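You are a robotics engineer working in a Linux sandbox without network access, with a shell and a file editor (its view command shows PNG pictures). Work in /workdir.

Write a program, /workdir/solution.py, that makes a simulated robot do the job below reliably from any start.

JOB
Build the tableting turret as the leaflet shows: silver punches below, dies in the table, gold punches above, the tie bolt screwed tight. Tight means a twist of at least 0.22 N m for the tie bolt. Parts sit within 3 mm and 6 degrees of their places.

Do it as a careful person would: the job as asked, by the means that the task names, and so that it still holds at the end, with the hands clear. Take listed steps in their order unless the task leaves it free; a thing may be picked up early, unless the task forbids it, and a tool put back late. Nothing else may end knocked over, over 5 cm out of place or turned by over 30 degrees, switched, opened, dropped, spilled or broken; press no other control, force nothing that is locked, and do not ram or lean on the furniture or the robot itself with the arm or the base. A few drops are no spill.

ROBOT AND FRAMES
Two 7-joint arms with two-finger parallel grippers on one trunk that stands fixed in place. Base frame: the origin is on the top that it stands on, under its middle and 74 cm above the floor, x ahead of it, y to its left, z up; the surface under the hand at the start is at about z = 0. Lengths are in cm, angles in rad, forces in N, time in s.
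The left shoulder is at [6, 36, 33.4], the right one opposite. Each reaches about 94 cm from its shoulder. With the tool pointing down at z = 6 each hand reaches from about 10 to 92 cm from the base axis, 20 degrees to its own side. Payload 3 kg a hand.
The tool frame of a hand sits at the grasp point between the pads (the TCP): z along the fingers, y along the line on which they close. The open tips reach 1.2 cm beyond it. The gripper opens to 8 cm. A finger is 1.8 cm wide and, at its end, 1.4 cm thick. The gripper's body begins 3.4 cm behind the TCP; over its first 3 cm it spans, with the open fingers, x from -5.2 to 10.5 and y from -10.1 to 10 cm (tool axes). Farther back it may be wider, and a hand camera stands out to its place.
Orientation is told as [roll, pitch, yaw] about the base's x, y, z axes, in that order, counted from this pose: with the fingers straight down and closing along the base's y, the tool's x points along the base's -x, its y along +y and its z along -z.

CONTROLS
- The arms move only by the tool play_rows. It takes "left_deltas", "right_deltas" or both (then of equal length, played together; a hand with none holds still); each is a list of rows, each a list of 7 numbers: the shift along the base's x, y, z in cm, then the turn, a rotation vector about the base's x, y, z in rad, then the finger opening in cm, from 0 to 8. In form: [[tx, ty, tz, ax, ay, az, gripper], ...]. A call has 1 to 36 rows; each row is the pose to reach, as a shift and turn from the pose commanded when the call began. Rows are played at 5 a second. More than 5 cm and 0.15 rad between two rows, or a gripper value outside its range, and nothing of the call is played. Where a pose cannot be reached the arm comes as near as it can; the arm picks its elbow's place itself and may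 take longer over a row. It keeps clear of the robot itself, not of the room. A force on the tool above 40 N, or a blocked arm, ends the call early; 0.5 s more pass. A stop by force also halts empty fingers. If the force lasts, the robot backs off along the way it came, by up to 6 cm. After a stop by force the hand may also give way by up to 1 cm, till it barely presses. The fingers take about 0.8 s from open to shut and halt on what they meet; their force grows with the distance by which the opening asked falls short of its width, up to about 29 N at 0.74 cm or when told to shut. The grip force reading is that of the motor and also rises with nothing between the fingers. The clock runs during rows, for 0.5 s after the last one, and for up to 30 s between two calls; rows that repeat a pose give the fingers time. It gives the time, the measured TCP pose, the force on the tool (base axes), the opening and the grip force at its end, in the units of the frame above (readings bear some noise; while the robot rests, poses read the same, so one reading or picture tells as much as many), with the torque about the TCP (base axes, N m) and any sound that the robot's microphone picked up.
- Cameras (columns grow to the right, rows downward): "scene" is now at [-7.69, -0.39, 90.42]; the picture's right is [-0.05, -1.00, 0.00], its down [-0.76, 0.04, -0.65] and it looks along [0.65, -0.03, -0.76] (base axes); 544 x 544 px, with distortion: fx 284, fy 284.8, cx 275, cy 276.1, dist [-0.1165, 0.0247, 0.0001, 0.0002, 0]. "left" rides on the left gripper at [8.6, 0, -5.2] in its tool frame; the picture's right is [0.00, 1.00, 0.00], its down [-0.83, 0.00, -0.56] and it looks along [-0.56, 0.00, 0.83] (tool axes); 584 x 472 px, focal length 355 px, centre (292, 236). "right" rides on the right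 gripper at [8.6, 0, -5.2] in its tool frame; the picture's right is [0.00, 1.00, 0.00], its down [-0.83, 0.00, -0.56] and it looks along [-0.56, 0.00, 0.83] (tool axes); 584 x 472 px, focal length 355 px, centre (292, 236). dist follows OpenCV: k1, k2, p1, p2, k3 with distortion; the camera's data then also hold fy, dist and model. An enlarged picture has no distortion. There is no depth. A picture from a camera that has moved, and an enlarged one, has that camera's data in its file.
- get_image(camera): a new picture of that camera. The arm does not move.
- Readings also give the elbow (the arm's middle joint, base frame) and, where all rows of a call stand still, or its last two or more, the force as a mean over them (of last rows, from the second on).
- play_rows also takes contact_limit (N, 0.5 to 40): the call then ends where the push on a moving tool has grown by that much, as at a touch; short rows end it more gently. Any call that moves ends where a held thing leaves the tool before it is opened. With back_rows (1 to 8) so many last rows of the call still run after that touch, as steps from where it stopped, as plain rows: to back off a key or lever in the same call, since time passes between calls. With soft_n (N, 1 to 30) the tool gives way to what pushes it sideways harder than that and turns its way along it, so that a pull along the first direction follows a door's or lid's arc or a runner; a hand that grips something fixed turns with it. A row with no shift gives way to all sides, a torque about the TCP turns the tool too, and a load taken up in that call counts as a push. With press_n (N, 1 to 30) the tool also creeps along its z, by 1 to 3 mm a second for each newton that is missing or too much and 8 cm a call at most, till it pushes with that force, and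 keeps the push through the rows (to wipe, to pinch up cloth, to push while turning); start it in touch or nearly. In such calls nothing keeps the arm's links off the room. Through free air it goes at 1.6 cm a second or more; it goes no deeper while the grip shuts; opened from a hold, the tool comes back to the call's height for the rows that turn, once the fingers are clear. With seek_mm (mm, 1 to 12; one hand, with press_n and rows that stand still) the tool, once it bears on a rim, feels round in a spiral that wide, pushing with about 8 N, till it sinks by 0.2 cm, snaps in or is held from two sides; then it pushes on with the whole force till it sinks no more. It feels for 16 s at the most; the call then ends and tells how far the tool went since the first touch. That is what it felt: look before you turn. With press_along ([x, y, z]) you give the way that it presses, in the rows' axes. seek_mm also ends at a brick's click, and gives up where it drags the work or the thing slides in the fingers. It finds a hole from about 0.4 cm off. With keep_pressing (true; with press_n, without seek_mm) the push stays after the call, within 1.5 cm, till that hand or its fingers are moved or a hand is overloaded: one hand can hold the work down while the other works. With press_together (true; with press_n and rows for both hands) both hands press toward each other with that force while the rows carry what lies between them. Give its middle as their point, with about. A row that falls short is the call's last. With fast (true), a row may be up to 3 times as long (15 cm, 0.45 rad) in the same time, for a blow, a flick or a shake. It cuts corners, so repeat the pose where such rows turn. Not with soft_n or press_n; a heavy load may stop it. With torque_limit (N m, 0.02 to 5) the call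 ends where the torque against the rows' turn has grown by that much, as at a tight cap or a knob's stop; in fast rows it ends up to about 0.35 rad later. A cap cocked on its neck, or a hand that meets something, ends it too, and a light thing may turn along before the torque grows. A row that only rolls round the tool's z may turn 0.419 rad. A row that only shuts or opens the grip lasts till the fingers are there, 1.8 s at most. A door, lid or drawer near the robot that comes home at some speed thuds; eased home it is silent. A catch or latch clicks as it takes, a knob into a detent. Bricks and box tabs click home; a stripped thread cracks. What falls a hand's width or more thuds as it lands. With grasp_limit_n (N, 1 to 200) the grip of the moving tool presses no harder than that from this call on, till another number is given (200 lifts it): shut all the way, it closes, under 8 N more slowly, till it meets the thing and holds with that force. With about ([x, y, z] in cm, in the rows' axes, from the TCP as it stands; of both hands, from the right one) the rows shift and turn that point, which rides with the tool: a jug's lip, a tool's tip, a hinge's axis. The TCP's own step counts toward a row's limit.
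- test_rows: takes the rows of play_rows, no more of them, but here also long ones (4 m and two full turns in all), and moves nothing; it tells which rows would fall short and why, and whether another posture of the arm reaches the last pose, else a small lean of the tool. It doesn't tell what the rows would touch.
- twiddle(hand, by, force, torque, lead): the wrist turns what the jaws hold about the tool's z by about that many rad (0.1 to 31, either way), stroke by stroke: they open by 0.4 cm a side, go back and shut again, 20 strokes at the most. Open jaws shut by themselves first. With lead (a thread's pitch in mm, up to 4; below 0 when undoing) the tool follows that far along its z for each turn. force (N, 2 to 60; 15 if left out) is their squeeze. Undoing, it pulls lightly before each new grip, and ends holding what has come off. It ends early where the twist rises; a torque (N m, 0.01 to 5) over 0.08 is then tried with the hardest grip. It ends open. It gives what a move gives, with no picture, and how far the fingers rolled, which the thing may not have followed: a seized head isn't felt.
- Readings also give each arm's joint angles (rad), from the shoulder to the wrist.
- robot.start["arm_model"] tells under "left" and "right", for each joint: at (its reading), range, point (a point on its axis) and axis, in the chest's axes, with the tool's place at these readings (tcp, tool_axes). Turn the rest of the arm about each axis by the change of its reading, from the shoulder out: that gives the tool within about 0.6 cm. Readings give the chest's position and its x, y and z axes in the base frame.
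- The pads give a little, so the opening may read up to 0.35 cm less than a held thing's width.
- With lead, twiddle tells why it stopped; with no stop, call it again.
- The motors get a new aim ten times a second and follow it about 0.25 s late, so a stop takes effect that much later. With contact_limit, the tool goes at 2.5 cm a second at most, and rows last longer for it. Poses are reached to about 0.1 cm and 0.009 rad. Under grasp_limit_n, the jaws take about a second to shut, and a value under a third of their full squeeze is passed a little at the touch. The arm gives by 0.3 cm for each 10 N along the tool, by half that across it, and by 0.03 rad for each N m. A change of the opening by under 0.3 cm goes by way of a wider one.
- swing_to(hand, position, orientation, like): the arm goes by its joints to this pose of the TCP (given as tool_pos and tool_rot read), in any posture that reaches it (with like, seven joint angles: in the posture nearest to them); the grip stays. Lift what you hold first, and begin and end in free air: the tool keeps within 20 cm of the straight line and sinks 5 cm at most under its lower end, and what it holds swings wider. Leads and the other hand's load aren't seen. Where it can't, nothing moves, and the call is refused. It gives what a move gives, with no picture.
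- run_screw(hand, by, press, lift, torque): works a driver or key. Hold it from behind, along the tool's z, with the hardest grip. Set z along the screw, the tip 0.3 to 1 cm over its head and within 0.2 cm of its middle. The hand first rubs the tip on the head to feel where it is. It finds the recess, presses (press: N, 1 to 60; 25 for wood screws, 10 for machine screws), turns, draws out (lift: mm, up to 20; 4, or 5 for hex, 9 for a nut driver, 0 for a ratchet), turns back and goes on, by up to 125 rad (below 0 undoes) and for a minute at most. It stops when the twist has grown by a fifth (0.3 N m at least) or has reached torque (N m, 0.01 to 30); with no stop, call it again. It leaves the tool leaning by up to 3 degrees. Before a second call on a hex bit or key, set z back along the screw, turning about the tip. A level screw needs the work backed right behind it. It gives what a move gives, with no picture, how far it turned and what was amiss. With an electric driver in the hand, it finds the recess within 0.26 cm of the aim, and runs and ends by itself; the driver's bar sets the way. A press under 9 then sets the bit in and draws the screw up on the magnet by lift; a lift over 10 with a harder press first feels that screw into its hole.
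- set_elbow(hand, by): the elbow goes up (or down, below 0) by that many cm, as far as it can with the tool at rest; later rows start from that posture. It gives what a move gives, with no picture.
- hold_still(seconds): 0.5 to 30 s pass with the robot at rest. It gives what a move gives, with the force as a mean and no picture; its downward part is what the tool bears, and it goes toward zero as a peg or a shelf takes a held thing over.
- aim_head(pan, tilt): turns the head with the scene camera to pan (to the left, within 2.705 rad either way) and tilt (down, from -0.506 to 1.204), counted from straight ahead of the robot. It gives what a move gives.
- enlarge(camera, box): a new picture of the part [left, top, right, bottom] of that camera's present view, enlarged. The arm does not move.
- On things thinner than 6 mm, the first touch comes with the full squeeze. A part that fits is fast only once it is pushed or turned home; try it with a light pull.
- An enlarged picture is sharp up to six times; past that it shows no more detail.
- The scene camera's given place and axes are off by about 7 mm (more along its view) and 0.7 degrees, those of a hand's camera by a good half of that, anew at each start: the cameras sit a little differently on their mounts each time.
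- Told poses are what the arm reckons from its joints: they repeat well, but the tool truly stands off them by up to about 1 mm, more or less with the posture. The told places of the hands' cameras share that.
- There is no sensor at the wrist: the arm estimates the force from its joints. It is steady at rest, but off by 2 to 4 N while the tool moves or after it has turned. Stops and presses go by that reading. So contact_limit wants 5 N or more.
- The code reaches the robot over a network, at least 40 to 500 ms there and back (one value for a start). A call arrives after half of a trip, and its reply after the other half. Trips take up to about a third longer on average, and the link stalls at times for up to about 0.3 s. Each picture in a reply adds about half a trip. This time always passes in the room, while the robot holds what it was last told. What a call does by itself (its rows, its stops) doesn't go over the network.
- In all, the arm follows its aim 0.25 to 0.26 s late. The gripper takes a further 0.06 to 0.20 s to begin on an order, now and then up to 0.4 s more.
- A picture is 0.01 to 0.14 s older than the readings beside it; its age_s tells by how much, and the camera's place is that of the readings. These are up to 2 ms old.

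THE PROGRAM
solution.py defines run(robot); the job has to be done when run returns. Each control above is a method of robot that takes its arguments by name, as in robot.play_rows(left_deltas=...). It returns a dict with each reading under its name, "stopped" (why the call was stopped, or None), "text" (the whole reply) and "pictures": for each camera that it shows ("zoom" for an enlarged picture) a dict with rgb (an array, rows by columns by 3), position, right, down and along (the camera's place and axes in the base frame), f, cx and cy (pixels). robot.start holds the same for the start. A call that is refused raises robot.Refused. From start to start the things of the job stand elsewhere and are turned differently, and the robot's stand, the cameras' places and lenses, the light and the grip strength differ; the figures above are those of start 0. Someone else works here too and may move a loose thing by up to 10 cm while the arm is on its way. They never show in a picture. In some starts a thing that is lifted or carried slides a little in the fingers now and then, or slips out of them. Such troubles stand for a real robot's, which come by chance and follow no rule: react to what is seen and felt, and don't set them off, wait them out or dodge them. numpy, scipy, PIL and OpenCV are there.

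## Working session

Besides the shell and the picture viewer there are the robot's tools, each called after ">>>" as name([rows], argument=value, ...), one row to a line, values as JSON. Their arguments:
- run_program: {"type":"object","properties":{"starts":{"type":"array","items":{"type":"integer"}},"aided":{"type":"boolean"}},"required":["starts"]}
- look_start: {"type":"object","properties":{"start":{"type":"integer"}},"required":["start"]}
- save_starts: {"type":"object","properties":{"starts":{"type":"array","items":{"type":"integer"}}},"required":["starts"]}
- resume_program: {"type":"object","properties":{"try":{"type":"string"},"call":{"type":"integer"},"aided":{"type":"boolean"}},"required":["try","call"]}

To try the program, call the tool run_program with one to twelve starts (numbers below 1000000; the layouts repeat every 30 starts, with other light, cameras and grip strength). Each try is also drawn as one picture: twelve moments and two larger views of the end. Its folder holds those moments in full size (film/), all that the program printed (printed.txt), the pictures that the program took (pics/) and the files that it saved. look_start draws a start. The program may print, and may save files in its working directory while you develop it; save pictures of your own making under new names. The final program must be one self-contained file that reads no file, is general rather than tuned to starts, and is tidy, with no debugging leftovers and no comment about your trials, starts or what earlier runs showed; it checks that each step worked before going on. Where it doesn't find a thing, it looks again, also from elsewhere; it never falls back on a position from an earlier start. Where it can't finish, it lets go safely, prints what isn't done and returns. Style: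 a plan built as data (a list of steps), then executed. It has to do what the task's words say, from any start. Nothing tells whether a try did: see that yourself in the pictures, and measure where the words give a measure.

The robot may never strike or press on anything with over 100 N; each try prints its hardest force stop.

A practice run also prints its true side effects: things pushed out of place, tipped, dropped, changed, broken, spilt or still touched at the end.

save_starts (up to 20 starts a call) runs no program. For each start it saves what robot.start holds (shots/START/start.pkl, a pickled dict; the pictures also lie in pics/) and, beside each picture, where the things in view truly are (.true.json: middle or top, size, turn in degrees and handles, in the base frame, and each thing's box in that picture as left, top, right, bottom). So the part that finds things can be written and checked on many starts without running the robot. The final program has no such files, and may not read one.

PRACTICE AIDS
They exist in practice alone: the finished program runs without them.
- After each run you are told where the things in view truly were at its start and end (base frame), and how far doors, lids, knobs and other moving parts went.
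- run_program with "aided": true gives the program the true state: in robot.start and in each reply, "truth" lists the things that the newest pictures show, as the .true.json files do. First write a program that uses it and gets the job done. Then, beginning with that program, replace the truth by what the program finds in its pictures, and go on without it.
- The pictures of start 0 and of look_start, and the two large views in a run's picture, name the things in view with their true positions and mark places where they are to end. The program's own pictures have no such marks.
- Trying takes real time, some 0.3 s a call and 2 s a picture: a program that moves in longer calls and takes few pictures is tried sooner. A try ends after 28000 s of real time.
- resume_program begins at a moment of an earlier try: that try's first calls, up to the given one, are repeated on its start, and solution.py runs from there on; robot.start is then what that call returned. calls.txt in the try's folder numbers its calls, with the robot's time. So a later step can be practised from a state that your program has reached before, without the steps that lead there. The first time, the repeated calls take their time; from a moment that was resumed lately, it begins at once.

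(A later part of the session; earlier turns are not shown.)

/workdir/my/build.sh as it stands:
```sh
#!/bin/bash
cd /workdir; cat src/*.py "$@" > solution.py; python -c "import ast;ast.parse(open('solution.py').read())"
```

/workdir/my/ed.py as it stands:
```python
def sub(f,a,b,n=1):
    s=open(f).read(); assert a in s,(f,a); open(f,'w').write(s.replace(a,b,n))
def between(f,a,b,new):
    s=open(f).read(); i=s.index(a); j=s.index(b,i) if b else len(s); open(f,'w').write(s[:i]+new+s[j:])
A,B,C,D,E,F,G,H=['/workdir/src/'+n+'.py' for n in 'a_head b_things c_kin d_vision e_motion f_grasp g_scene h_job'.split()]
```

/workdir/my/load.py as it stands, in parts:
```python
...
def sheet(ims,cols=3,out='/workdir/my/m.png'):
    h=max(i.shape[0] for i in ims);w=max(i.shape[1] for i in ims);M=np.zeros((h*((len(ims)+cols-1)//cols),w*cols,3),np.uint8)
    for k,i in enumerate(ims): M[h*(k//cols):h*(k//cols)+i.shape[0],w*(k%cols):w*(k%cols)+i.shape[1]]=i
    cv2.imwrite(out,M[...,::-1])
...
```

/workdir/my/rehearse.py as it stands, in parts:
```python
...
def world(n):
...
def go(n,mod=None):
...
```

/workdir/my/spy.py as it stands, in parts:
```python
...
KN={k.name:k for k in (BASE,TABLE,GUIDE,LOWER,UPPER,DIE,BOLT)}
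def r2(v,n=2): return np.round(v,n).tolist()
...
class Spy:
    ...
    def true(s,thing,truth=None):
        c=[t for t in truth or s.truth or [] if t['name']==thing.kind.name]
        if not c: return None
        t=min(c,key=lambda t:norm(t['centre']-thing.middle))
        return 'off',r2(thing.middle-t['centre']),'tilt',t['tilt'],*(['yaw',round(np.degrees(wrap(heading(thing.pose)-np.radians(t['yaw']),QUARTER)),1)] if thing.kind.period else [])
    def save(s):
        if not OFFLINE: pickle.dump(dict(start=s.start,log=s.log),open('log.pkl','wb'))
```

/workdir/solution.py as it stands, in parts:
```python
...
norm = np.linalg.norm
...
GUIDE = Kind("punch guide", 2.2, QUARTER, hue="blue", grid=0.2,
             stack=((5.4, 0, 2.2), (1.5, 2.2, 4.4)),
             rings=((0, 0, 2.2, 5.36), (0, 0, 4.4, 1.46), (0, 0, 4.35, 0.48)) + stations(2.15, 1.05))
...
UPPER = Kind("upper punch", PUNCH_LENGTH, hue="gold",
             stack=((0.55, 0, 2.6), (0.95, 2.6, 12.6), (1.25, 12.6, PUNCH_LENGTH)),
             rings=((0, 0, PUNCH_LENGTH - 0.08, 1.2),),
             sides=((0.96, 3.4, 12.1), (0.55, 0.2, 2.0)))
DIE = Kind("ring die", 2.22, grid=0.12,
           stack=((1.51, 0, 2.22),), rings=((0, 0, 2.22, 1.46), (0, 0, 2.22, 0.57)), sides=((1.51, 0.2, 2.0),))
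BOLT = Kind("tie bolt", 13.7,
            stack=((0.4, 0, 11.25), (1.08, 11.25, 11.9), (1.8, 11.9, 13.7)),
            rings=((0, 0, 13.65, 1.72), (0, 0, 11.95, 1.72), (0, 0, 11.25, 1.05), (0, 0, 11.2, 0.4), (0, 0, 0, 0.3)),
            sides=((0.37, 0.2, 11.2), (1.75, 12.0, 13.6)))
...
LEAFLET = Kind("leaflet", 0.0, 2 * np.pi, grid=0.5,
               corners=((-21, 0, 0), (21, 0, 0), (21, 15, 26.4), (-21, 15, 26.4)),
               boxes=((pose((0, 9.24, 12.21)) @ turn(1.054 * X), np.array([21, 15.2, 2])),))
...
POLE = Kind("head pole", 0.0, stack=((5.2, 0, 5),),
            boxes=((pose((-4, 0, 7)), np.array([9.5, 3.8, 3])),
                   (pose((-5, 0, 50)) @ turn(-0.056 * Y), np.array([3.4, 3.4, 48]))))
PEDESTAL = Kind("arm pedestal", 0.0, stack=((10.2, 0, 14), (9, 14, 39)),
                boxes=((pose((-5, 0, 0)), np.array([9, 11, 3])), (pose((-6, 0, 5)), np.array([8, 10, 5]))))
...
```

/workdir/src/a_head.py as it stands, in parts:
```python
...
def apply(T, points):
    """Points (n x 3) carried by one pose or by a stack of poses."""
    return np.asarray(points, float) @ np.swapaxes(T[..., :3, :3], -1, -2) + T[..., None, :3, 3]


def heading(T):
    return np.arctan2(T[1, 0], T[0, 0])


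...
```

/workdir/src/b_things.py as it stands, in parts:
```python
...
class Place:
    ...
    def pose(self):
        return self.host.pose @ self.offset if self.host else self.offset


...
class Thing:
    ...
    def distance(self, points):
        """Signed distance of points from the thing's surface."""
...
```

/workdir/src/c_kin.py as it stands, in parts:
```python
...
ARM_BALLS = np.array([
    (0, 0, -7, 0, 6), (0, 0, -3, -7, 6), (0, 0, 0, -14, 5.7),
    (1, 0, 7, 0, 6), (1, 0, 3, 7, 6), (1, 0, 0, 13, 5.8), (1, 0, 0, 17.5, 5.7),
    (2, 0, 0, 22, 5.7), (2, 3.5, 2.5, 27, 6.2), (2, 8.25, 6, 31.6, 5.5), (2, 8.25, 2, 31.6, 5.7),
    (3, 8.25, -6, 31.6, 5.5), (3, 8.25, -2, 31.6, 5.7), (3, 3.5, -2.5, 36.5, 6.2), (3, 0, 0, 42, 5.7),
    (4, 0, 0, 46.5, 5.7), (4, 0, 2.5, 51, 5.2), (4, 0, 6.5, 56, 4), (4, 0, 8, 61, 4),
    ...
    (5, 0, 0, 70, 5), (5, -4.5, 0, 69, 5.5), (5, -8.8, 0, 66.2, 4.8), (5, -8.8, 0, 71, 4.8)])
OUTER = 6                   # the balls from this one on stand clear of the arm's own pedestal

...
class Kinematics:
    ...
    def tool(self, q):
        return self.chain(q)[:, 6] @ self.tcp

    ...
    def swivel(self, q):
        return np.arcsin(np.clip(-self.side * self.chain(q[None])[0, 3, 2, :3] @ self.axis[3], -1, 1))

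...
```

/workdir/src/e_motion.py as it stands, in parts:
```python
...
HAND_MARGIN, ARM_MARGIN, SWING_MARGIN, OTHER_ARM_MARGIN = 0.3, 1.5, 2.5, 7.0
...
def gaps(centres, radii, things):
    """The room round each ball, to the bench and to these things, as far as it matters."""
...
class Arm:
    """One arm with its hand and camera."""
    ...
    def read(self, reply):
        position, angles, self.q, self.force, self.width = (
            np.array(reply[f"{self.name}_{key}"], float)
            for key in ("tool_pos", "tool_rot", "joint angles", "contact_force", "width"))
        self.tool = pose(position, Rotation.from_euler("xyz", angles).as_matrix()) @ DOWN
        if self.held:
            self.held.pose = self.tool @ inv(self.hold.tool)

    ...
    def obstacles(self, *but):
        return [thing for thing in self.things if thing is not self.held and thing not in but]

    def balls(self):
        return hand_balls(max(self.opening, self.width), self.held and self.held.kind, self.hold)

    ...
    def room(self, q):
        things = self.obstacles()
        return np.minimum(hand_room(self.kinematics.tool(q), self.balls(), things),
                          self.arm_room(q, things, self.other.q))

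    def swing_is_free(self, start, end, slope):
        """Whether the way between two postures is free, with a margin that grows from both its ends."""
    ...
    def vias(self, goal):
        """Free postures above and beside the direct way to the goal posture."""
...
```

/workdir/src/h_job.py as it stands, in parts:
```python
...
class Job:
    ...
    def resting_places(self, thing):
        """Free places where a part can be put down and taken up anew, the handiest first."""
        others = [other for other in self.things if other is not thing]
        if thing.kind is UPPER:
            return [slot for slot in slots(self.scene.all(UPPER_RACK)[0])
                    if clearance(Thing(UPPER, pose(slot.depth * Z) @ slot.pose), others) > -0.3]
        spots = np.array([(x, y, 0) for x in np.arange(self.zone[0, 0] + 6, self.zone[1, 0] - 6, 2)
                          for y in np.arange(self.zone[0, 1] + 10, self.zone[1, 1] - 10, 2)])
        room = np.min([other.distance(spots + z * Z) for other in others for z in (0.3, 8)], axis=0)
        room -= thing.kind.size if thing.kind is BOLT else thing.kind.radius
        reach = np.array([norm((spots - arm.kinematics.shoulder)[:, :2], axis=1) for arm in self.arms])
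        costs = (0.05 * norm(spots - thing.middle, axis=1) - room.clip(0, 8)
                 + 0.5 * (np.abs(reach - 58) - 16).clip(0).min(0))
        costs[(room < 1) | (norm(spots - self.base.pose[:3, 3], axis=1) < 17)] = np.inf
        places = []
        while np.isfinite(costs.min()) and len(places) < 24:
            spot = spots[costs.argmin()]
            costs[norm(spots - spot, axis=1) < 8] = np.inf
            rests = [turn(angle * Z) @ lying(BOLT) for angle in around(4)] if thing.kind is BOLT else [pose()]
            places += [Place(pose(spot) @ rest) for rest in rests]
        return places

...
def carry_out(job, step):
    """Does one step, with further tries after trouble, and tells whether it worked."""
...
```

View /workdir/start0/pics/000_scene.png

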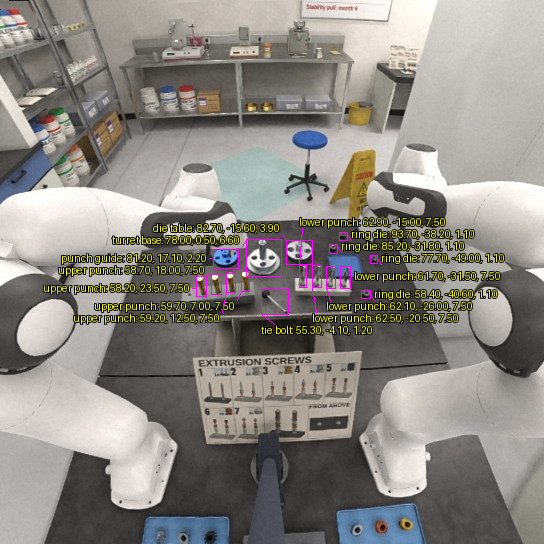

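```bash
cd /workdir; export OMP_NUM_THREADS=1 OPENBLAS_NUM_THREADS=1; head -40 my/survey.txt; cat > my/t11.py <<'E'
exec(open('/workdir/my/rehearse.py').read())
real=Arm.route
def parts(s,q,things,other_q):
    hand = apply(s.kinematics.tool(q), [(0, 0, 0), (0, 7, -7), (0, -7, -7), (7, 0, -7), (-3, 0, -13)])
    centres = np.concatenate([s.kinematics.balls(q), hand], axis=1)
    radii = np.r_[ARM_BALLS[:, 4], np.full(hand.shape[1], 5.0)]
    o={t.kind.name:gaps(centres[:, OUTER:len(ARM_BALLS)], ARM_BALLS[OUTER:, 4] + ARM_MARGIN, [t]).min(1).round(1) for t in things}
    o={k:v for k,v in o.items() if v.min()<2.4}
    other = np.r_[s.other.kinematics.balls(other_q[None])[0, ::2], apply(s.other.kinematics.tool(other_q[None])[0], [(0, 6, -5), (0, -6, -5)])]
    o['apart']=(norm(centres[:, OUTER:, None] - other, axis=-1).min(2) - radii[OUTER:] - 6 - OTHER_ARM_MARGIN).min(1).round(1)
    o['fold']=(norm(hand[:, :, None] - centres[:, None, :OUTER + 3], axis=-1).min(2) - 11 - 2 * ARM_MARGIN).min(1).round(1)
    return o
def route(s,goal):
    r=real(s,goal)
    if r is None:
        E=np.array([s.q,goal]);print(s.name,E.round(2),s.kinematics.tool(E)[:,:3,3].round(1),'room',s.room(E),parts(s,E,s.obstacles(),s.other.q),'other',s.other.tool[:3,3],s.other.parked, 'swivel',[s.kinematics.swivel(e) for e in E], 'held', s.held and s.held.kind.name)
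        V=s.vias(goal);print(len(V),[sum(s.swing_is_free(e,v,.12) for v in V) for e in E])
        for e in E:
            v=V[np.argmin(norm(V-e,axis=1))]; q=np.linspace(e,v,8); print(s.kinematics.tool(q[[0,-1]])[:,:3,3].round(1).tolist(), s.room(q).round(2))
        raise SystemExit
    return r
Arm.route=route
OUT=open('/dev/null','w')
for n in map(int,sys.argv[1:]):
    try: go(n)
    except SystemExit: pass
E
python my/t11.py 0 3 1
```

```text
0 L [53.2, 14.61, 31.03] R [53.19, -37.36, 35.75] [-0.047, 0.857] [-7.69 -0.39 90.42] 16
     die table [([82.7, -15.6, 3.9], 82.0, 0)] {(11.6, 11.6, 7.7)}
     lower punch [([61.7, -31.5, 7.5], 86.0, 0), ([62.1, -26.0, 7.5], 86.0, 0), ([62.5, -20.5, 7.5], 86.0, 0), ([62.9, -15.0, 7.5], 86.0, 0)] {(2.5, 2.5, 13.3)}
     punch guide [([81.2, 17.1, 2.2], 21.0, 0)] {(10.8, 10.8, 4.4)}
     ring die [([58.4, -40.6, 1.1], -101.0, 0), ([77.7, -49.0, 1.1], 178.0, 0), ([93.7, -38.2, 1.1], -96.0, 0), ([85.2, -31.8, 1.1], -165.0, 0)] {(3.0, 3.0, 2.2)}
     tie bolt [([55.3, -4.1, 1.2], 133.0, 83)] {(3.6, 3.6, 13.7)}
     turret base [([78.0, 0.5, 6.6], 89.0, 0)] {(15.0, 15.0, 13.1)}
     upper punch [([59.7, 7.0, 7.5], 95.0, 0), ([59.2, 12.5, 7.5], 95.0, 0), ([58.7, 18.0, 7.5], 95.0, 0), ([58.2, 23.5, 7.5], 95.0, 0)] {(2.5, 2.5, 13.3)}
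1 L [52.06, 39.83, 35.01] R [60.52, -10.58, 32.29] [-0.075, 1.124] [-9.52 -0.49 88.43] 16
     die table [([16.1, 18.7, 3.9], -91.0, 0)] {(11.6, 11.6, 7.7)}
     lower punch [([41.5, 34.3, 7.5], -87.0, 0), ([41.8, 28.8, 7.5], -87.0, 0), ([42.1, 23.3, 7.5], -87.0, 0), ([42.5, 17.9, 7.5], -87.0, 0)] {(2.5, 2.5, 13.3)}
     punch guide [([24.9, -18.3, 2.2], -100.0, 0)] {(10.8, 10.8, 4.4)}
     ring die [([40.2, 2.8, 1.1], 176.0, 0), ([25.1, 34.6, 1.5], 137.0, 0), ([28.4, 14.2, 1.1], 115.0, 0), ([35.8, 42.3, 1.1], 82.0, 0)] {(3.0, 3.0, 2.2)}
     tie bolt [([31.5, -40.8, 1.2], 117.0, 83)] {(3.6, 3.6, 13.7)}
     turret base [([25.5, 3.0, 6.6], -90.0, 0)] {(15.0, 15.0, 13.1)}
     upper punch [([45.9, -5.3, 7.5], -102.0, 0), ([44.7, -10.7, 7.5], -102.0, 0), ([43.5, -16.1, 7.5], -102.0, 0), ([42.3, -21.4, 7.5], -102.0, 0)] {(2.5, 2.5, 13.3)}
2 L [53.14, 12.82, 34.3] R [54.47, -39.66, 35.22] [0.04, 0.878] [-7.81  0.34 90.24] 16
     die table [([75.5, -18.6, 3.9], 105.0, 0)] {(11.6, 11.6, 7.7)}
     lower punch [([60.2, -31.2, 7.5], 82.0, 0), ([61.0, -25.8, 7.5], 82.0, 0), ([61.8, -20.3, 7.5], 82.0, 0), ([62.5, -14.9, 7.5], 82.0, 0)] {(2.5, 2.5, 13.3)}
     punch guide [([86.2, 23.6, 2.2], 95.0, 0)] {(10.8, 10.8, 4.4)}
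     ring die [([88.6, -13.1, 1.1], -167.0, 0), ([86.7, -36.1, 1.1], -91.0, 0), ([73.9, -36.6, 1.5], -60.0, 0), ([51.3, -37.1, 1.1], -132.0, 0)] {(3.0, 3.0, 2.2)}
     tie bolt [([59.0, 33.4, 1.2], -2.0, 83)] {(3.6, 3.6, 13.7)}
     turret base [([77.4, -1.1, 6.6], 99.0, 0)] {(15.0, 15.0, 13.1)}
     upper punch [([60.9, -3.5, 7.5], 88.0, 0), ([61.1, 2.0, 7.5], 88.0, 0), ([61.3, 7.5, 7.5], 88.0, 0), ([61.5, 13.0, 7.5], 88.0, 0)] {(2.5, 2.5, 13.3)}
3 L [62.71, 21.95, 31.14] R [50.04, -28.96, 30.96] [-0.133, 0.766] [-7.27 -1.16 91.19] 16
     die table [([75.5, -18.6, 3.9], 111.0, 0)] {(11.6, 11.6, 7.7)}
     lower punch [([55.0, -28.8, 7.5], 80.0, 0), ([56.0, -23.3, 7.5], 80.0, 0), ([56.9, -17.9, 7.5], 80.0, 0), ([57.9, -12.5, 7.5], 80.0, 0)] {(2.5, 2.5, 13.3)}
     punch guide [([80.8, 20.4, 2.2], -91.0, 0)] {(10.8, 10.8, 4.4)}
     ring die [([81.3, -37.9, 1.5], 148.0, 0), ([78.0, -32.0, 1.5], 105.0, 0), ([65.3, -47.6, 1.1], 50.0, 0), ([59.0, -35.9, 1.1], 103.0, 0)] {(3.0, 3.0, 2.2)}
     tie bolt [([58.2, 18.3, 1.2], -2.0, 83)] {(3.6, 3.6, 13.7)}
     turret base [([85.9, -1.0, 6.6], 84.0, 0)] {(15.0, 15.0, 13.1)}
     upper punch [([65.1, 4.2, 7.5], 83.0, 0), ([65.8, 9.7, 7.5], 83.0, 0), ([66.4, 15.1, 7.5], 83.0, 0), ([67.1, 20.6, 7.5], 83.0, 0)] {(2.5, 2.5, 13.3)}
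4 L [56.98, 8.61, 30.15] R [48.81, -33.26, 30.52] [-0.082, 0.88] [-7.85 -0.67 90.23] 16
     die table [([89.9, -5.3, 3.9], 88.0, 0)] {(11.6, 11.6, 7.7)}
     lower punch [([60.7, -32.6, 7.5], 89.0, 0), ([60.8, -27.1, 7.5], 89.0, 0), ([61.0, -21.6, 7.5], 89.0, 0), ([61.1, -16.2, 7.5], 89.0, 0)] {(2.5, 2.5, 13.3)}
     punch guide [([86.2, 12.1, 2.2], -3.0, 0)] {(10.8, 10.8, 4.4)}
     ring die [([93.2, -27.1, 1.1], -177.0, 0), ([81.3, -15.0, 1.1], 111.0, 0), ([92.4, -21.4, 1.1], 175.0, 0), ([69.8, -38.7, 1.5], -58.0, 0)] {(3.0, 3.0, 2.2)}
     tie bolt [([52.4, 15.6, 1.2], 32.0, 83)] {(3.6, 3.6, 13.7)}
     turret base [([74.5, -3.0, 6.6], 90.0, 0)] {(15.0, 15.0, 13.1)}
     upper punch [([60.8, 4.2, 7.5], 87.0, 0), ([61.1, 9.7, 7.5], 87.0, 0), ([61.4, 15.2, 7.5], 87.0, 0), ([61.7, 20.7, 7.5], 87.0, 0)] {(2.5, 2.5, 13.3)}
left [[ 0.31 -0.06  0.12  2.2   0.01  1.    0.42]
 [-0.28  1.25  1.22  1.28 -1.18  1.09  0.1 ]] [[53.2 14.6 31.1]
 [76.7  1.8 17.8]] room [2.5        0.40490618] {'apart': array([34.6, 41.4]), 'fold': array([31.1, 40.2])} other [ 39.99787103 -51.99952175  44.99999995] True swivel [np.float64(-0.007415917717664898), np.float64(1.0999999937437788)] held None
44 [44, 0]
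[[53.2, 14.6, 31.1], [53.2, 14.6, 34.1]] [2.5 2.5 2.5 2.5 2.5 2.5 2.5 2.5]
[[76.7, 1.8, 17.8], [66.6, -1.3, 26.9]] [ 0.4  -0.04 -0.27 -0.26 -0.03  0.42  1.03  1.78]
right [[ 0.08 -0.28  0.07  2.44  0.02  0.98  0.14]
 [-0.28  1.33  1.16  1.18 -1.26  0.78  0.16]] [[ 50.1 -29.   31. ]
 [ 83.2  -3.2  17.2]] room [2.5        0.78423098] {'arm pedestal': array([2.5, 0.8]), 'apart': array([40.8, 46.3]), 'fold': array([23.9, 42.9])} other [40.00156215 51.99900517 44.99999994] True swivel [np.float64(-0.020054504787939166), np.float64(1.0999999768661792)] held None
44 [44, 0]
[[50.1, -29.0, 31.0], [50.1, -29.0, 34.0]] [2.5 2.5 2.5 2.5 2.5 2.5 2.5 2.5]
[[83.2, -3.2, 17.2], [62.6, -6.6, 41.4]] [ 0.78  0.32 -0.09 -0.28 -0.24  0.02  0.49  1.12]
right [[-0.44 -0.58 -0.    2.33 -0.    1.39 -0.44]
 [ 0.8   1.17  0.77  1.07 -0.52  1.27 -2.  ]] [[ 40.  -52.   45. ]
 [ 26.8  35.1   9.8]] room [1.84241495 0.02671722] {'arm pedestal': array([1.8, 0. ]), 'apart': array([36.7,  2.4]), 'fold': array([22.6, 38.4])} other [40.00014    52.00137225 44.99999995] True swivel [np.float64(1.7766394525176954e-11), np.float64(0.7000000000987856)] held None
46 [46, 0]
[[40.0, -52.0, 45.0], [40.0, -52.0, 48.0]] [1.84 1.85 1.86 1.87 1.88 1.88 1.89 1.9 ]
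[[26.8, 35.1, 9.8], [48.4, 18.6, 44.6]] [ 0.03 -1.84 -3.38 -1.61  0.03  0.42  0.93  1.54]
```

```bash
cd /workdir; export OMP_NUM_THREADS=1 OPENBLAS_NUM_THREADS=1; python - <<'E'
exec(open('my/ed.py').read())
sub(C,"OUTER = 6 ","OUTER = 8 ")
sub(E,":OUTER + 3]",":OUTER + 1]")
E
(timeout 560 python my/rehearse.py 0 1 3 4 5 > /tmp/r1.txt 2>&1 &) ; timeout 560 python my/rehearse.py 2 6 7 8 9 > /tmp/r2.txt 2>&1; sleep 5; cat /tmp/r1.txt /tmp/r2.txt
```

```text
== 0 Traceback (most recent call last):
  File "/workdir/my/rehearse.py", line 37, in <module>
    OUT=open(f'/tmp/reh{n}.txt','w',1); t=time.time(); print('==',n,end=' '); go(n)
                                                                              ~~^^^
  File "/workdir/my/rehearse.py", line 33, in go
    run(R)
    ~~~^^^
  File "<string>", line 1570, in run
  File "<string>", line 1557, in carry_out
  File "<string>", line 1483, in install
  File "<string>", line 1345, in choose
  File "<string>", line 1325, in relay
  File "<string>", line 1307, in resting_places
AttributeError: 'Job' object has no attribute 'zone'
== 2 The turret is built.
    212 calls 67 s tbR0(1.1) lpR15(0.7) lpR0(0.6) lpR0(0.6) lpR0(0.6) dtR0(0.2) rdR0(1.2) rdR15(1.3) rdR0(1.3) rdR45(2.8) pgL15(1.4) tbL75(1.1) upR15(1.0) upR0(0.4) upR0(1.3) upR0(0.5)
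== 6 Traceback (most recent call last):
  File "/workdir/my/rehearse.py", line 37, in <module>
    OUT=open(f'/tmp/reh{n}.txt','w',1); t=time.time(); print('==',n,end=' '); go(n)
                                                                              ~~^^^
  File "/workdir/my/rehearse.py", line 33, in go
    run(R)
    ~~~^^^
  File "<string>", line 1570, in run
  File "<string>", line 1557, in carry_out
  File "<string>", line 1483, in install
  File "<string>", line 1345, in choose
  File "<string>", line 1325, in relay
  File "<string>", line 1307, in resting_places
AttributeError: 'Job' object has no attribute 'zone'
```

```bash
cd /workdir; export OMP_NUM_THREADS=1 OPENBLAS_NUM_THREADS=1; python - <<'EOF'
exec(open('my/ed.py').read())
sub(H,"""        spots = np.array([(x, y, 0) for x in np.arange(self.zone[0, 0] + 6, self.zone[1, 0] - 6, 2)
                          for y in np.arange(self.zone[0, 1] + 10, self.zone[1, 1] - 10, 2)])
""","""        xs, ys = (np.arange(*ends, 2) for ends in (self.scene.zone + [[6, 10], [-6, -10]]).T)
        spots = np.array([(x, y, 0) for x in xs for y in ys])
""")
sub('my/rehearse.py',"print('==',n,end=' '); go(n)","print('==',n,end=' ')\n    try: go(n)\n    except (Exception,SystemExit): traceback.print_exc(-2)")
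EOF
(python my/rehearse.py $(seq 0 2 29) > /tmp/r1.txt 2>&1 &) ; (python my/rehearse.py $(seq 1 2 29) > /tmp/r2.txt 2>&1 &); sleep 570; cat /tmp/r1.txt /tmp/r2.txt
```

```text
== 0 The turret is built.
    226 calls 98 s tbR15(1.1) lpR15(0.8) lpR15(0.9) lpR0(0.6) lpR0(0.7) dtR15(0.6) rdR15(0.8) rdL0(2.9) rdR15(2.2) rdR0(1.0) rdR45(2.7) pgL0(1.1) tbL75(2.2) upL15(1.2) upL15(1.3) upL0(0.5) upL0(0.6)
== 2 The turret is built.
    212 calls 80 s tbR0(1.1) lpR15(0.7) lpR0(0.6) lpR0(0.6) lpR0(0.6) dtR0(0.2) rdR0(1.2) rdR15(1.3) rdR0(1.3) rdR45(2.8) pgL15(1.4) tbL75(1.1) upR15(1.0) upR0(0.4) upR0(1.3) upR0(0.5)
== 4 fit the die table: no die table can be taken to its seat
fit the die table: no die table can be taken to its seat
fit the die table: no die table can be taken to its seat
fit the die table: no die table can be taken to its seat
fit the die table: no die table can be taken to its seat
fit the die table: no die table can be taken to its seat
Not done: fit the die table; fit ring die 1 of 4; fit ring die 2 of 4; fit ring die 3 of 4; fit ring die 4 of 4; fit the punch guide; fit the tie bolt; screw the tie bolt tight; fit upper punch 1 of 4; fit upper punch 2 of 4; fit upper punch 3 of 4; fit upper punch 4 of 4
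    53 calls 73 s lpL15(1.1) lpL0(0.7) lpL15(0.8) lpR0(0.9)
== 1 The turret is built.
    202 calls 80 s lpR0(0.8) lpR0(0.9) lpR15(1.0) lpR15(1.1) dtR15(0.9) rdR15(1.3) rdL15(2.0) rdR30(2.5) rdR30(2.5) pgL0(1.4) tbR60(1.9) upR0(0.5) upR0(0.5) upR0(0.8) upR0(0.9)
== 3 fit the tie bolt: no tie bolt can be taken to its seat
fit the tie bolt: no tie bolt can be taken to its seat
fit the tie bolt: no tie bolt can be taken to its seat
fit the tie bolt: no tie bolt can be taken to its seat
fit the tie bolt: no tie bolt can be taken to its seat
fit the tie bolt: no tie bolt can be taken to its seat
Not done: fit the tie bolt; screw the tie bolt tight; fit upper punch 1 of 4; fit upper punch 2 of 4; fit upper punch 3 of 4; fit upper punch 4 of 4
    137 calls 93 s tbL30(1.8) lpL15(0.8) lpL0(0.3) lpL15(0.7) lpL15(0.7) dtR0(0.8) rdR0(0.9) rdR0(0.9) rdR0(1.0) rdR0(1.0) pgL15(1.4)
== 5 The turret is built.
    210 calls 98 s tbL15(1.1) lpL15(0.7) lpL0(0.2) lpL15(0.7) lpR0(0.8) dtR15(0.7) rdR0(1.2) rdR0(1.1) rdR15(1.5) rdR30(2.5) pgL15(1.3) tbL75(1.2) upR0(0.6) upR15(1.1) upR0(0.7) upR0(0.5)
== 7 The turret is built.
    211 calls 72 s tbL0(0.9) lpL15(0.7) lpL0(0.2) lpL15(0.8) lpR0(0.8) dtR0(0.3) rdR0(1.5) rdR0(1.3) rdR15(1.2) rdR15(1.3) pgL0(1.0) tbL75(1.1) upR15(1.0) upR0(0.4) upL0(1.1) upL0(0.6)
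== 9 The turret is built.
    207 calls 64 s tbR15(1.4) lpR0(0.6) lpR0(0.7) lpR0(0.6) lpR0(0.6) dtR0(0.2) rdR0(0.9) rdR0(1.3) rdR0(1.1) rdR15(1.3) pgL15(1.3) tbL75(0.9) upR15(1.0) upR0(0.4) upR15(1.0) upR0(0.4)
== 11 fit ring die 4 of 4: no ring die can be taken to its seat
fit ring die 4 of 4: no ring die can be taken to its seat
fit ring die 4 of 4: no ring die can be taken to its seat
fit ring die 4 of 4: no ring die can be taken to its seat
fit ring die 4 of 4: no ring die can be taken to its seat
fit ring die 4 of 4: no ring die can be taken to its seat
Not done: fit ring die 4 of 4; fit the punch guide; fit the tie bolt; screw the tie bolt tight; fit upper punch 1 of 4; fit upper punch 2 of 4; fit upper punch 3 of 4; fit upper punch 4 of 4
    142 calls 113 s tbL15(1.1) lpL0(0.5) lpL0(0.4) lpL0(0.5) lpL15(0.9) dtL15(0.9) rdR0(0.9) rdL0(1.6) rdR0(0.8) rdL15(2.0) rdR15(1.8)
```

```bash
sleep 575; cat /tmp/r1.txt /tmp/r2.txt | grep -v '^fit\|^Not done' | cut -c1-260 | sed -n '7,200p'; ps aux | grep rehearse | head -3
```

```text
== 6 fit ring die 4 of 4: no ring die can be taken to its seat
    103 calls 550 s lpR15(1.2) lpR0(0.8) lpR0(0.7) lpR0(0.7) dtR0(0.3) rdR0(1.1) rdR0(1.0) rdR15(1.1)
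== 8 fit the tie bolt: no tie bolt can be taken to its seat
    139 calls 86 s tbL0(0.8) lpL15(0.6) lpL15(0.7) lpR0(0.9) lpR0(0.6) dtR0(0.2) rdR0(1.1) rdR15(1.6) rdR15(1.4) rdR30(1.9) pgL15(1.4)
== 10 fit the tie bolt: no tie bolt can be taken to its seat
    136 calls 113 s lpL0(0.7) lpL0(0.5) lpL0(0.7) lpL0(0.8) dtL15(0.9) rdL0(1.8) rdL30(1.9) rdR15(2.2) rdR30(2.4) pgL30(2.1)
== 12 The turret is built.
    206 calls 72 s tbR0(0.8) lpR15(0.8) lpR0(0.6) lpR0(0.6) lpR0(0.5) dtR0(0.3) rdR0(1.2) rdR0(1.0) rdR0(1.1) rdR15(1.2) pgL15(1.4) tbL30(1.6) upR15(1.0) upR0(0.4) upR15(1.1) upR15(1.0)
== 1 The turret is built.
    202 calls 80 s lpR0(0.8) lpR0(0.9) lpR15(1.0) lpR15(1.1) dtR15(0.9) rdR15(1.3) rdL15(2.0) rdR30(2.5) rdR30(2.5) pgL0(1.4) tbR60(1.9) upR0(0.5) upR0(0.5) upR0(0.8) upR0(0.9)
== 3 fit the tie bolt: no tie bolt can be taken to its seat
    137 calls 93 s tbL30(1.8) lpL15(0.8) lpL0(0.3) lpL15(0.7) lpL15(0.7) dtR0(0.8) rdR0(0.9) rdR0(0.9) rdR0(1.0) rdR0(1.0) pgL15(1.4)
== 5 The turret is built.
    210 calls 98 s tbL15(1.1) lpL15(0.7) lpL0(0.2) lpL15(0.7) lpR0(0.8) dtR15(0.7) rdR0(1.2) rdR0(1.1) rdR15(1.5) rdR30(2.5) pgL15(1.3) tbL75(1.2) upR0(0.6) upR15(1.1) upR0(0.7) upR0(0.5)
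== 7 The turret is built.
    211 calls 72 s tbL0(0.9) lpL15(0.7) lpL0(0.2) lpL15(0.8) lpR0(0.8) dtR0(0.3) rdR0(1.5) rdR0(1.3) rdR15(1.2) rdR15(1.3) pgL0(1.0) tbL75(1.1) upR15(1.0) upR0(0.4) upL0(1.1) upL0(0.6)
== 9 The turret is built.
    207 calls 64 s tbR15(1.4) lpR0(0.6) lpR0(0.7) lpR0(0.6) lpR0(0.6) dtR0(0.2) rdR0(0.9) rdR0(1.3) rdR0(1.1) rdR15(1.3) pgL15(1.3) tbL75(0.9) upR15(1.0) upR0(0.4) upR15(1.0) upR0(0.4)
== 11 fit ring die 4 of 4: no ring die can be taken to its seat
    142 calls 113 s tbL15(1.1) lpL0(0.5) lpL0(0.4) lpL0(0.5) lpL15(0.9) dtL15(0.9) rdR0(0.9) rdL0(1.6) rdR0(0.8) rdL15(2.0) rdR15(1.8)
== 13 The turret is built.
    209 calls 79 s lpL0(0.8) lpL0(0.6) lpL0(0.9) lpL0(1.0) dtL30(1.3) rdL15(1.7) rdL0(2.1) rdR15(2.0) rdR30(4.1) pgL15(1.8) tbL90(2.7) upR0(0.6) upR0(0.7) upR0(1.1) upR0(1.1)
== 15 The turret is built.
    206 calls 58 s tbL15(1.0) lpL15(0.7) lpL0(0.3) lpR0(0.9) lpR0(0.5) dtR0(0.3) rdR0(1.2) rdR0(1.2) rdR0(1.3) rdR15(1.2) pgL15(1.2) tbL90(2.3) upR15(1.1) upR0(0.4) upR15(1.1) upR0(0.3)
== 17 The turret is built.
    227 calls 123 s lpL0(0.8) lpL15(1.1) lpL15(1.0) lpL15(1.2) dtL30(1.2) rdL0(1.0) rdL0(1.7) rdL15(2.2) rdR15(4.0) pgL15(1.7) tbR105(4.5) tbR75(2.2) upL0(0.5) upL0(0.7) upL0(0.9) upL15(1.4)
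== 19 fit ring die 4 of 4: there is no free way for the left arm
The turret is built.
    229 calls 84 s lpR0(0.7) lpR0(0.6) lpR0(0.5) lpR0(0.7) dtR15(0.9) rdR15(1.6) rdL15(1.8) rdR30(2.3) rdL45(4.6) rdR15(2.6) pgL0(1.5) tbR45(2.0) upR0(0.7) upR0(1.1) upL0(1.3) upL0(1.2)
agent     3290  0.0  0.0   4320  2640 ?        S    03:20   0:00 grep rehearse
```

```bash
cd /workdir; export OMP_NUM_THREADS=1 OPENBLAS_NUM_THREADS=1; cat > my/top.py <<'EOF'
exec(open('/workdir/my/rehearse.py').read())
def top(W,label,s=4.5):
    xs,ys=np.meshgrid(np.arange(105,-5,-1/s),np.arange(58,-58,-1/s),indexing='ij');im=np.full(xs.shape+(3,),255,np.uint8)
    for y in(36,-36):
        d=np.hypot(xs-6,ys-y)
        for r in(31,80,88.7): im[abs(d-r)<.13]=(255,150,150) if y>0 else(150,200,150)
    for z in(.2,.8,2,3.3,5,7,10,13):
        for t in W:
            m=t.distance(np.stack([xs,ys,z+0*xs],-1))<0; im[m]=np.array({BOLT:(255,0,0),DIE:(255,0,255),UPPER:(255,200,0),GUIDE:(0,80,255)}.get(t.kind,(220,220,220)))*(1-z/22)
    cv2.putText(im,label,(5,20),0,.7,(0,0,0),2);return im
if sys.argv[0].endswith('top.py'):
    sheet([top(world(int(n))+[Thing(POLE,pose()),Thing(PEDESTAL,pose((6,36,0))),Thing(PEDESTAL,pose((6,-36,0)))],n) for n in sys.argv[1:]])
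EOF
python my/top.py 4 3 8 10 6 11
```

```text
(no output)
```

View /workdir/my/m.png

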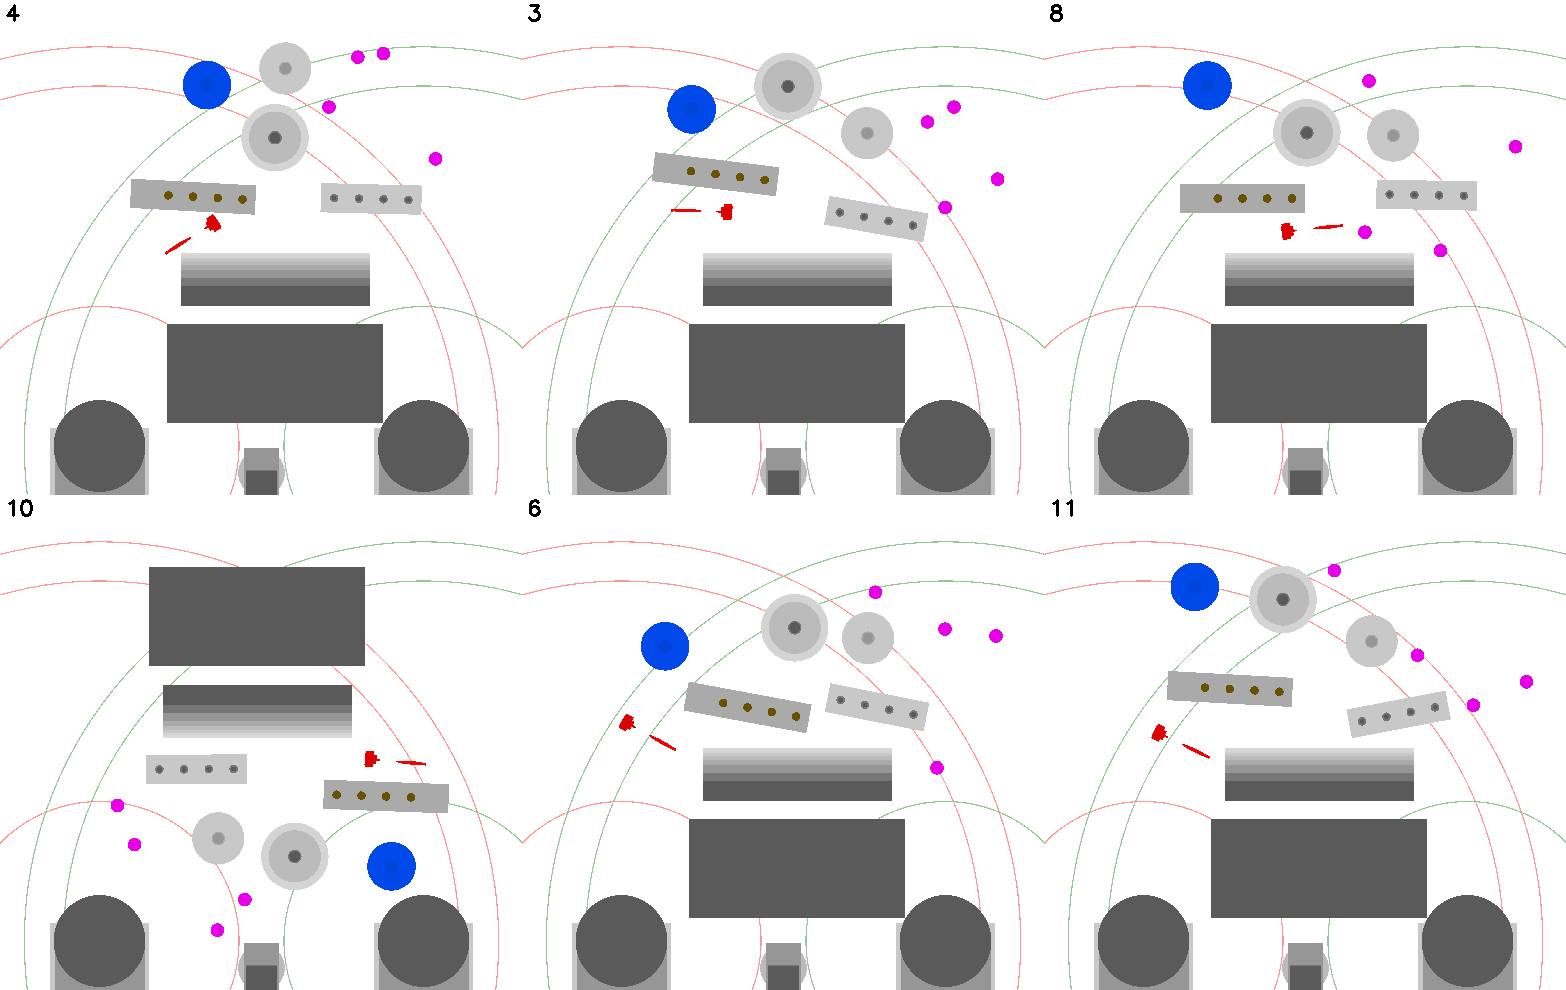

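```bash
cd /workdir; cat /tmp/r1.txt /tmp/r2.txt | grep -v '^fit\|^Not done' | cut -c1-240 | grep -A1 -E '^== (14|16|18|2[0-9])'; cat > my/e5.py <<'EOF'


def run(robot):
    R=Spy(robot); job=Job(R)
    try: ok=carry_out(job,PLAN[0])
    finally: R.save()
    W=job.things
    pickle.dump([(t.kind.name,t.pose) for t in W]+[('zone',job.scene.zone)],open('world.pkl','wb'))
    T={}
    for k,a,r in [(0,0,R.start)]+R.log:
        if isinstance(r,dict):
            for t in r.get('truth') or []: T[(t['name'],tuple(np.round(t['centre'])))]=t
    e=[(round(norm(R.true(t,list(T.values()))[1]),2),t.kind.name) for t in W if t.kind.name in KN and R.true(t,list(T.values()))]
    print(ok,len(e),sorted(e)[-2:],R.n,R.st['time'],[(r2(t.pose[:2,3],1),round(np.degrees(heading(t.pose))),r2(t.support)) for t in W if t.kind is LEAFLET])
EOF
my/build.sh my/spy.py my/e5.py; df -h /workdir | tail -1
```

```text
== 14 fit ring die 4 of 4: no ring die can be taken to its seat
    113 calls 90 s lpL15(1.3) lpL15(1.3) lpL15(1.6) lpL15(1.6) dtR0(1.6) rdL0(1.7) rdL15(2.2) rdL30(1.6) rdL0(1.4)
== 16 The turret is built.
    212 calls 113 s tbL0(0.7) lpL0(0.4) lpL0(0.4) lpL15(0.8) lpR0(0.9) dtR30(1.1) rdL0(1.5) rdR0(1.6) rdR15(1.6) rdR30(2.2) pgL0(0.9) tbL75(1.4) upL15(1.2) upL15(1.2) upL0(0.5) upL0(0.6)
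/dev/vda        252G  2.1G   80G   3% /
```

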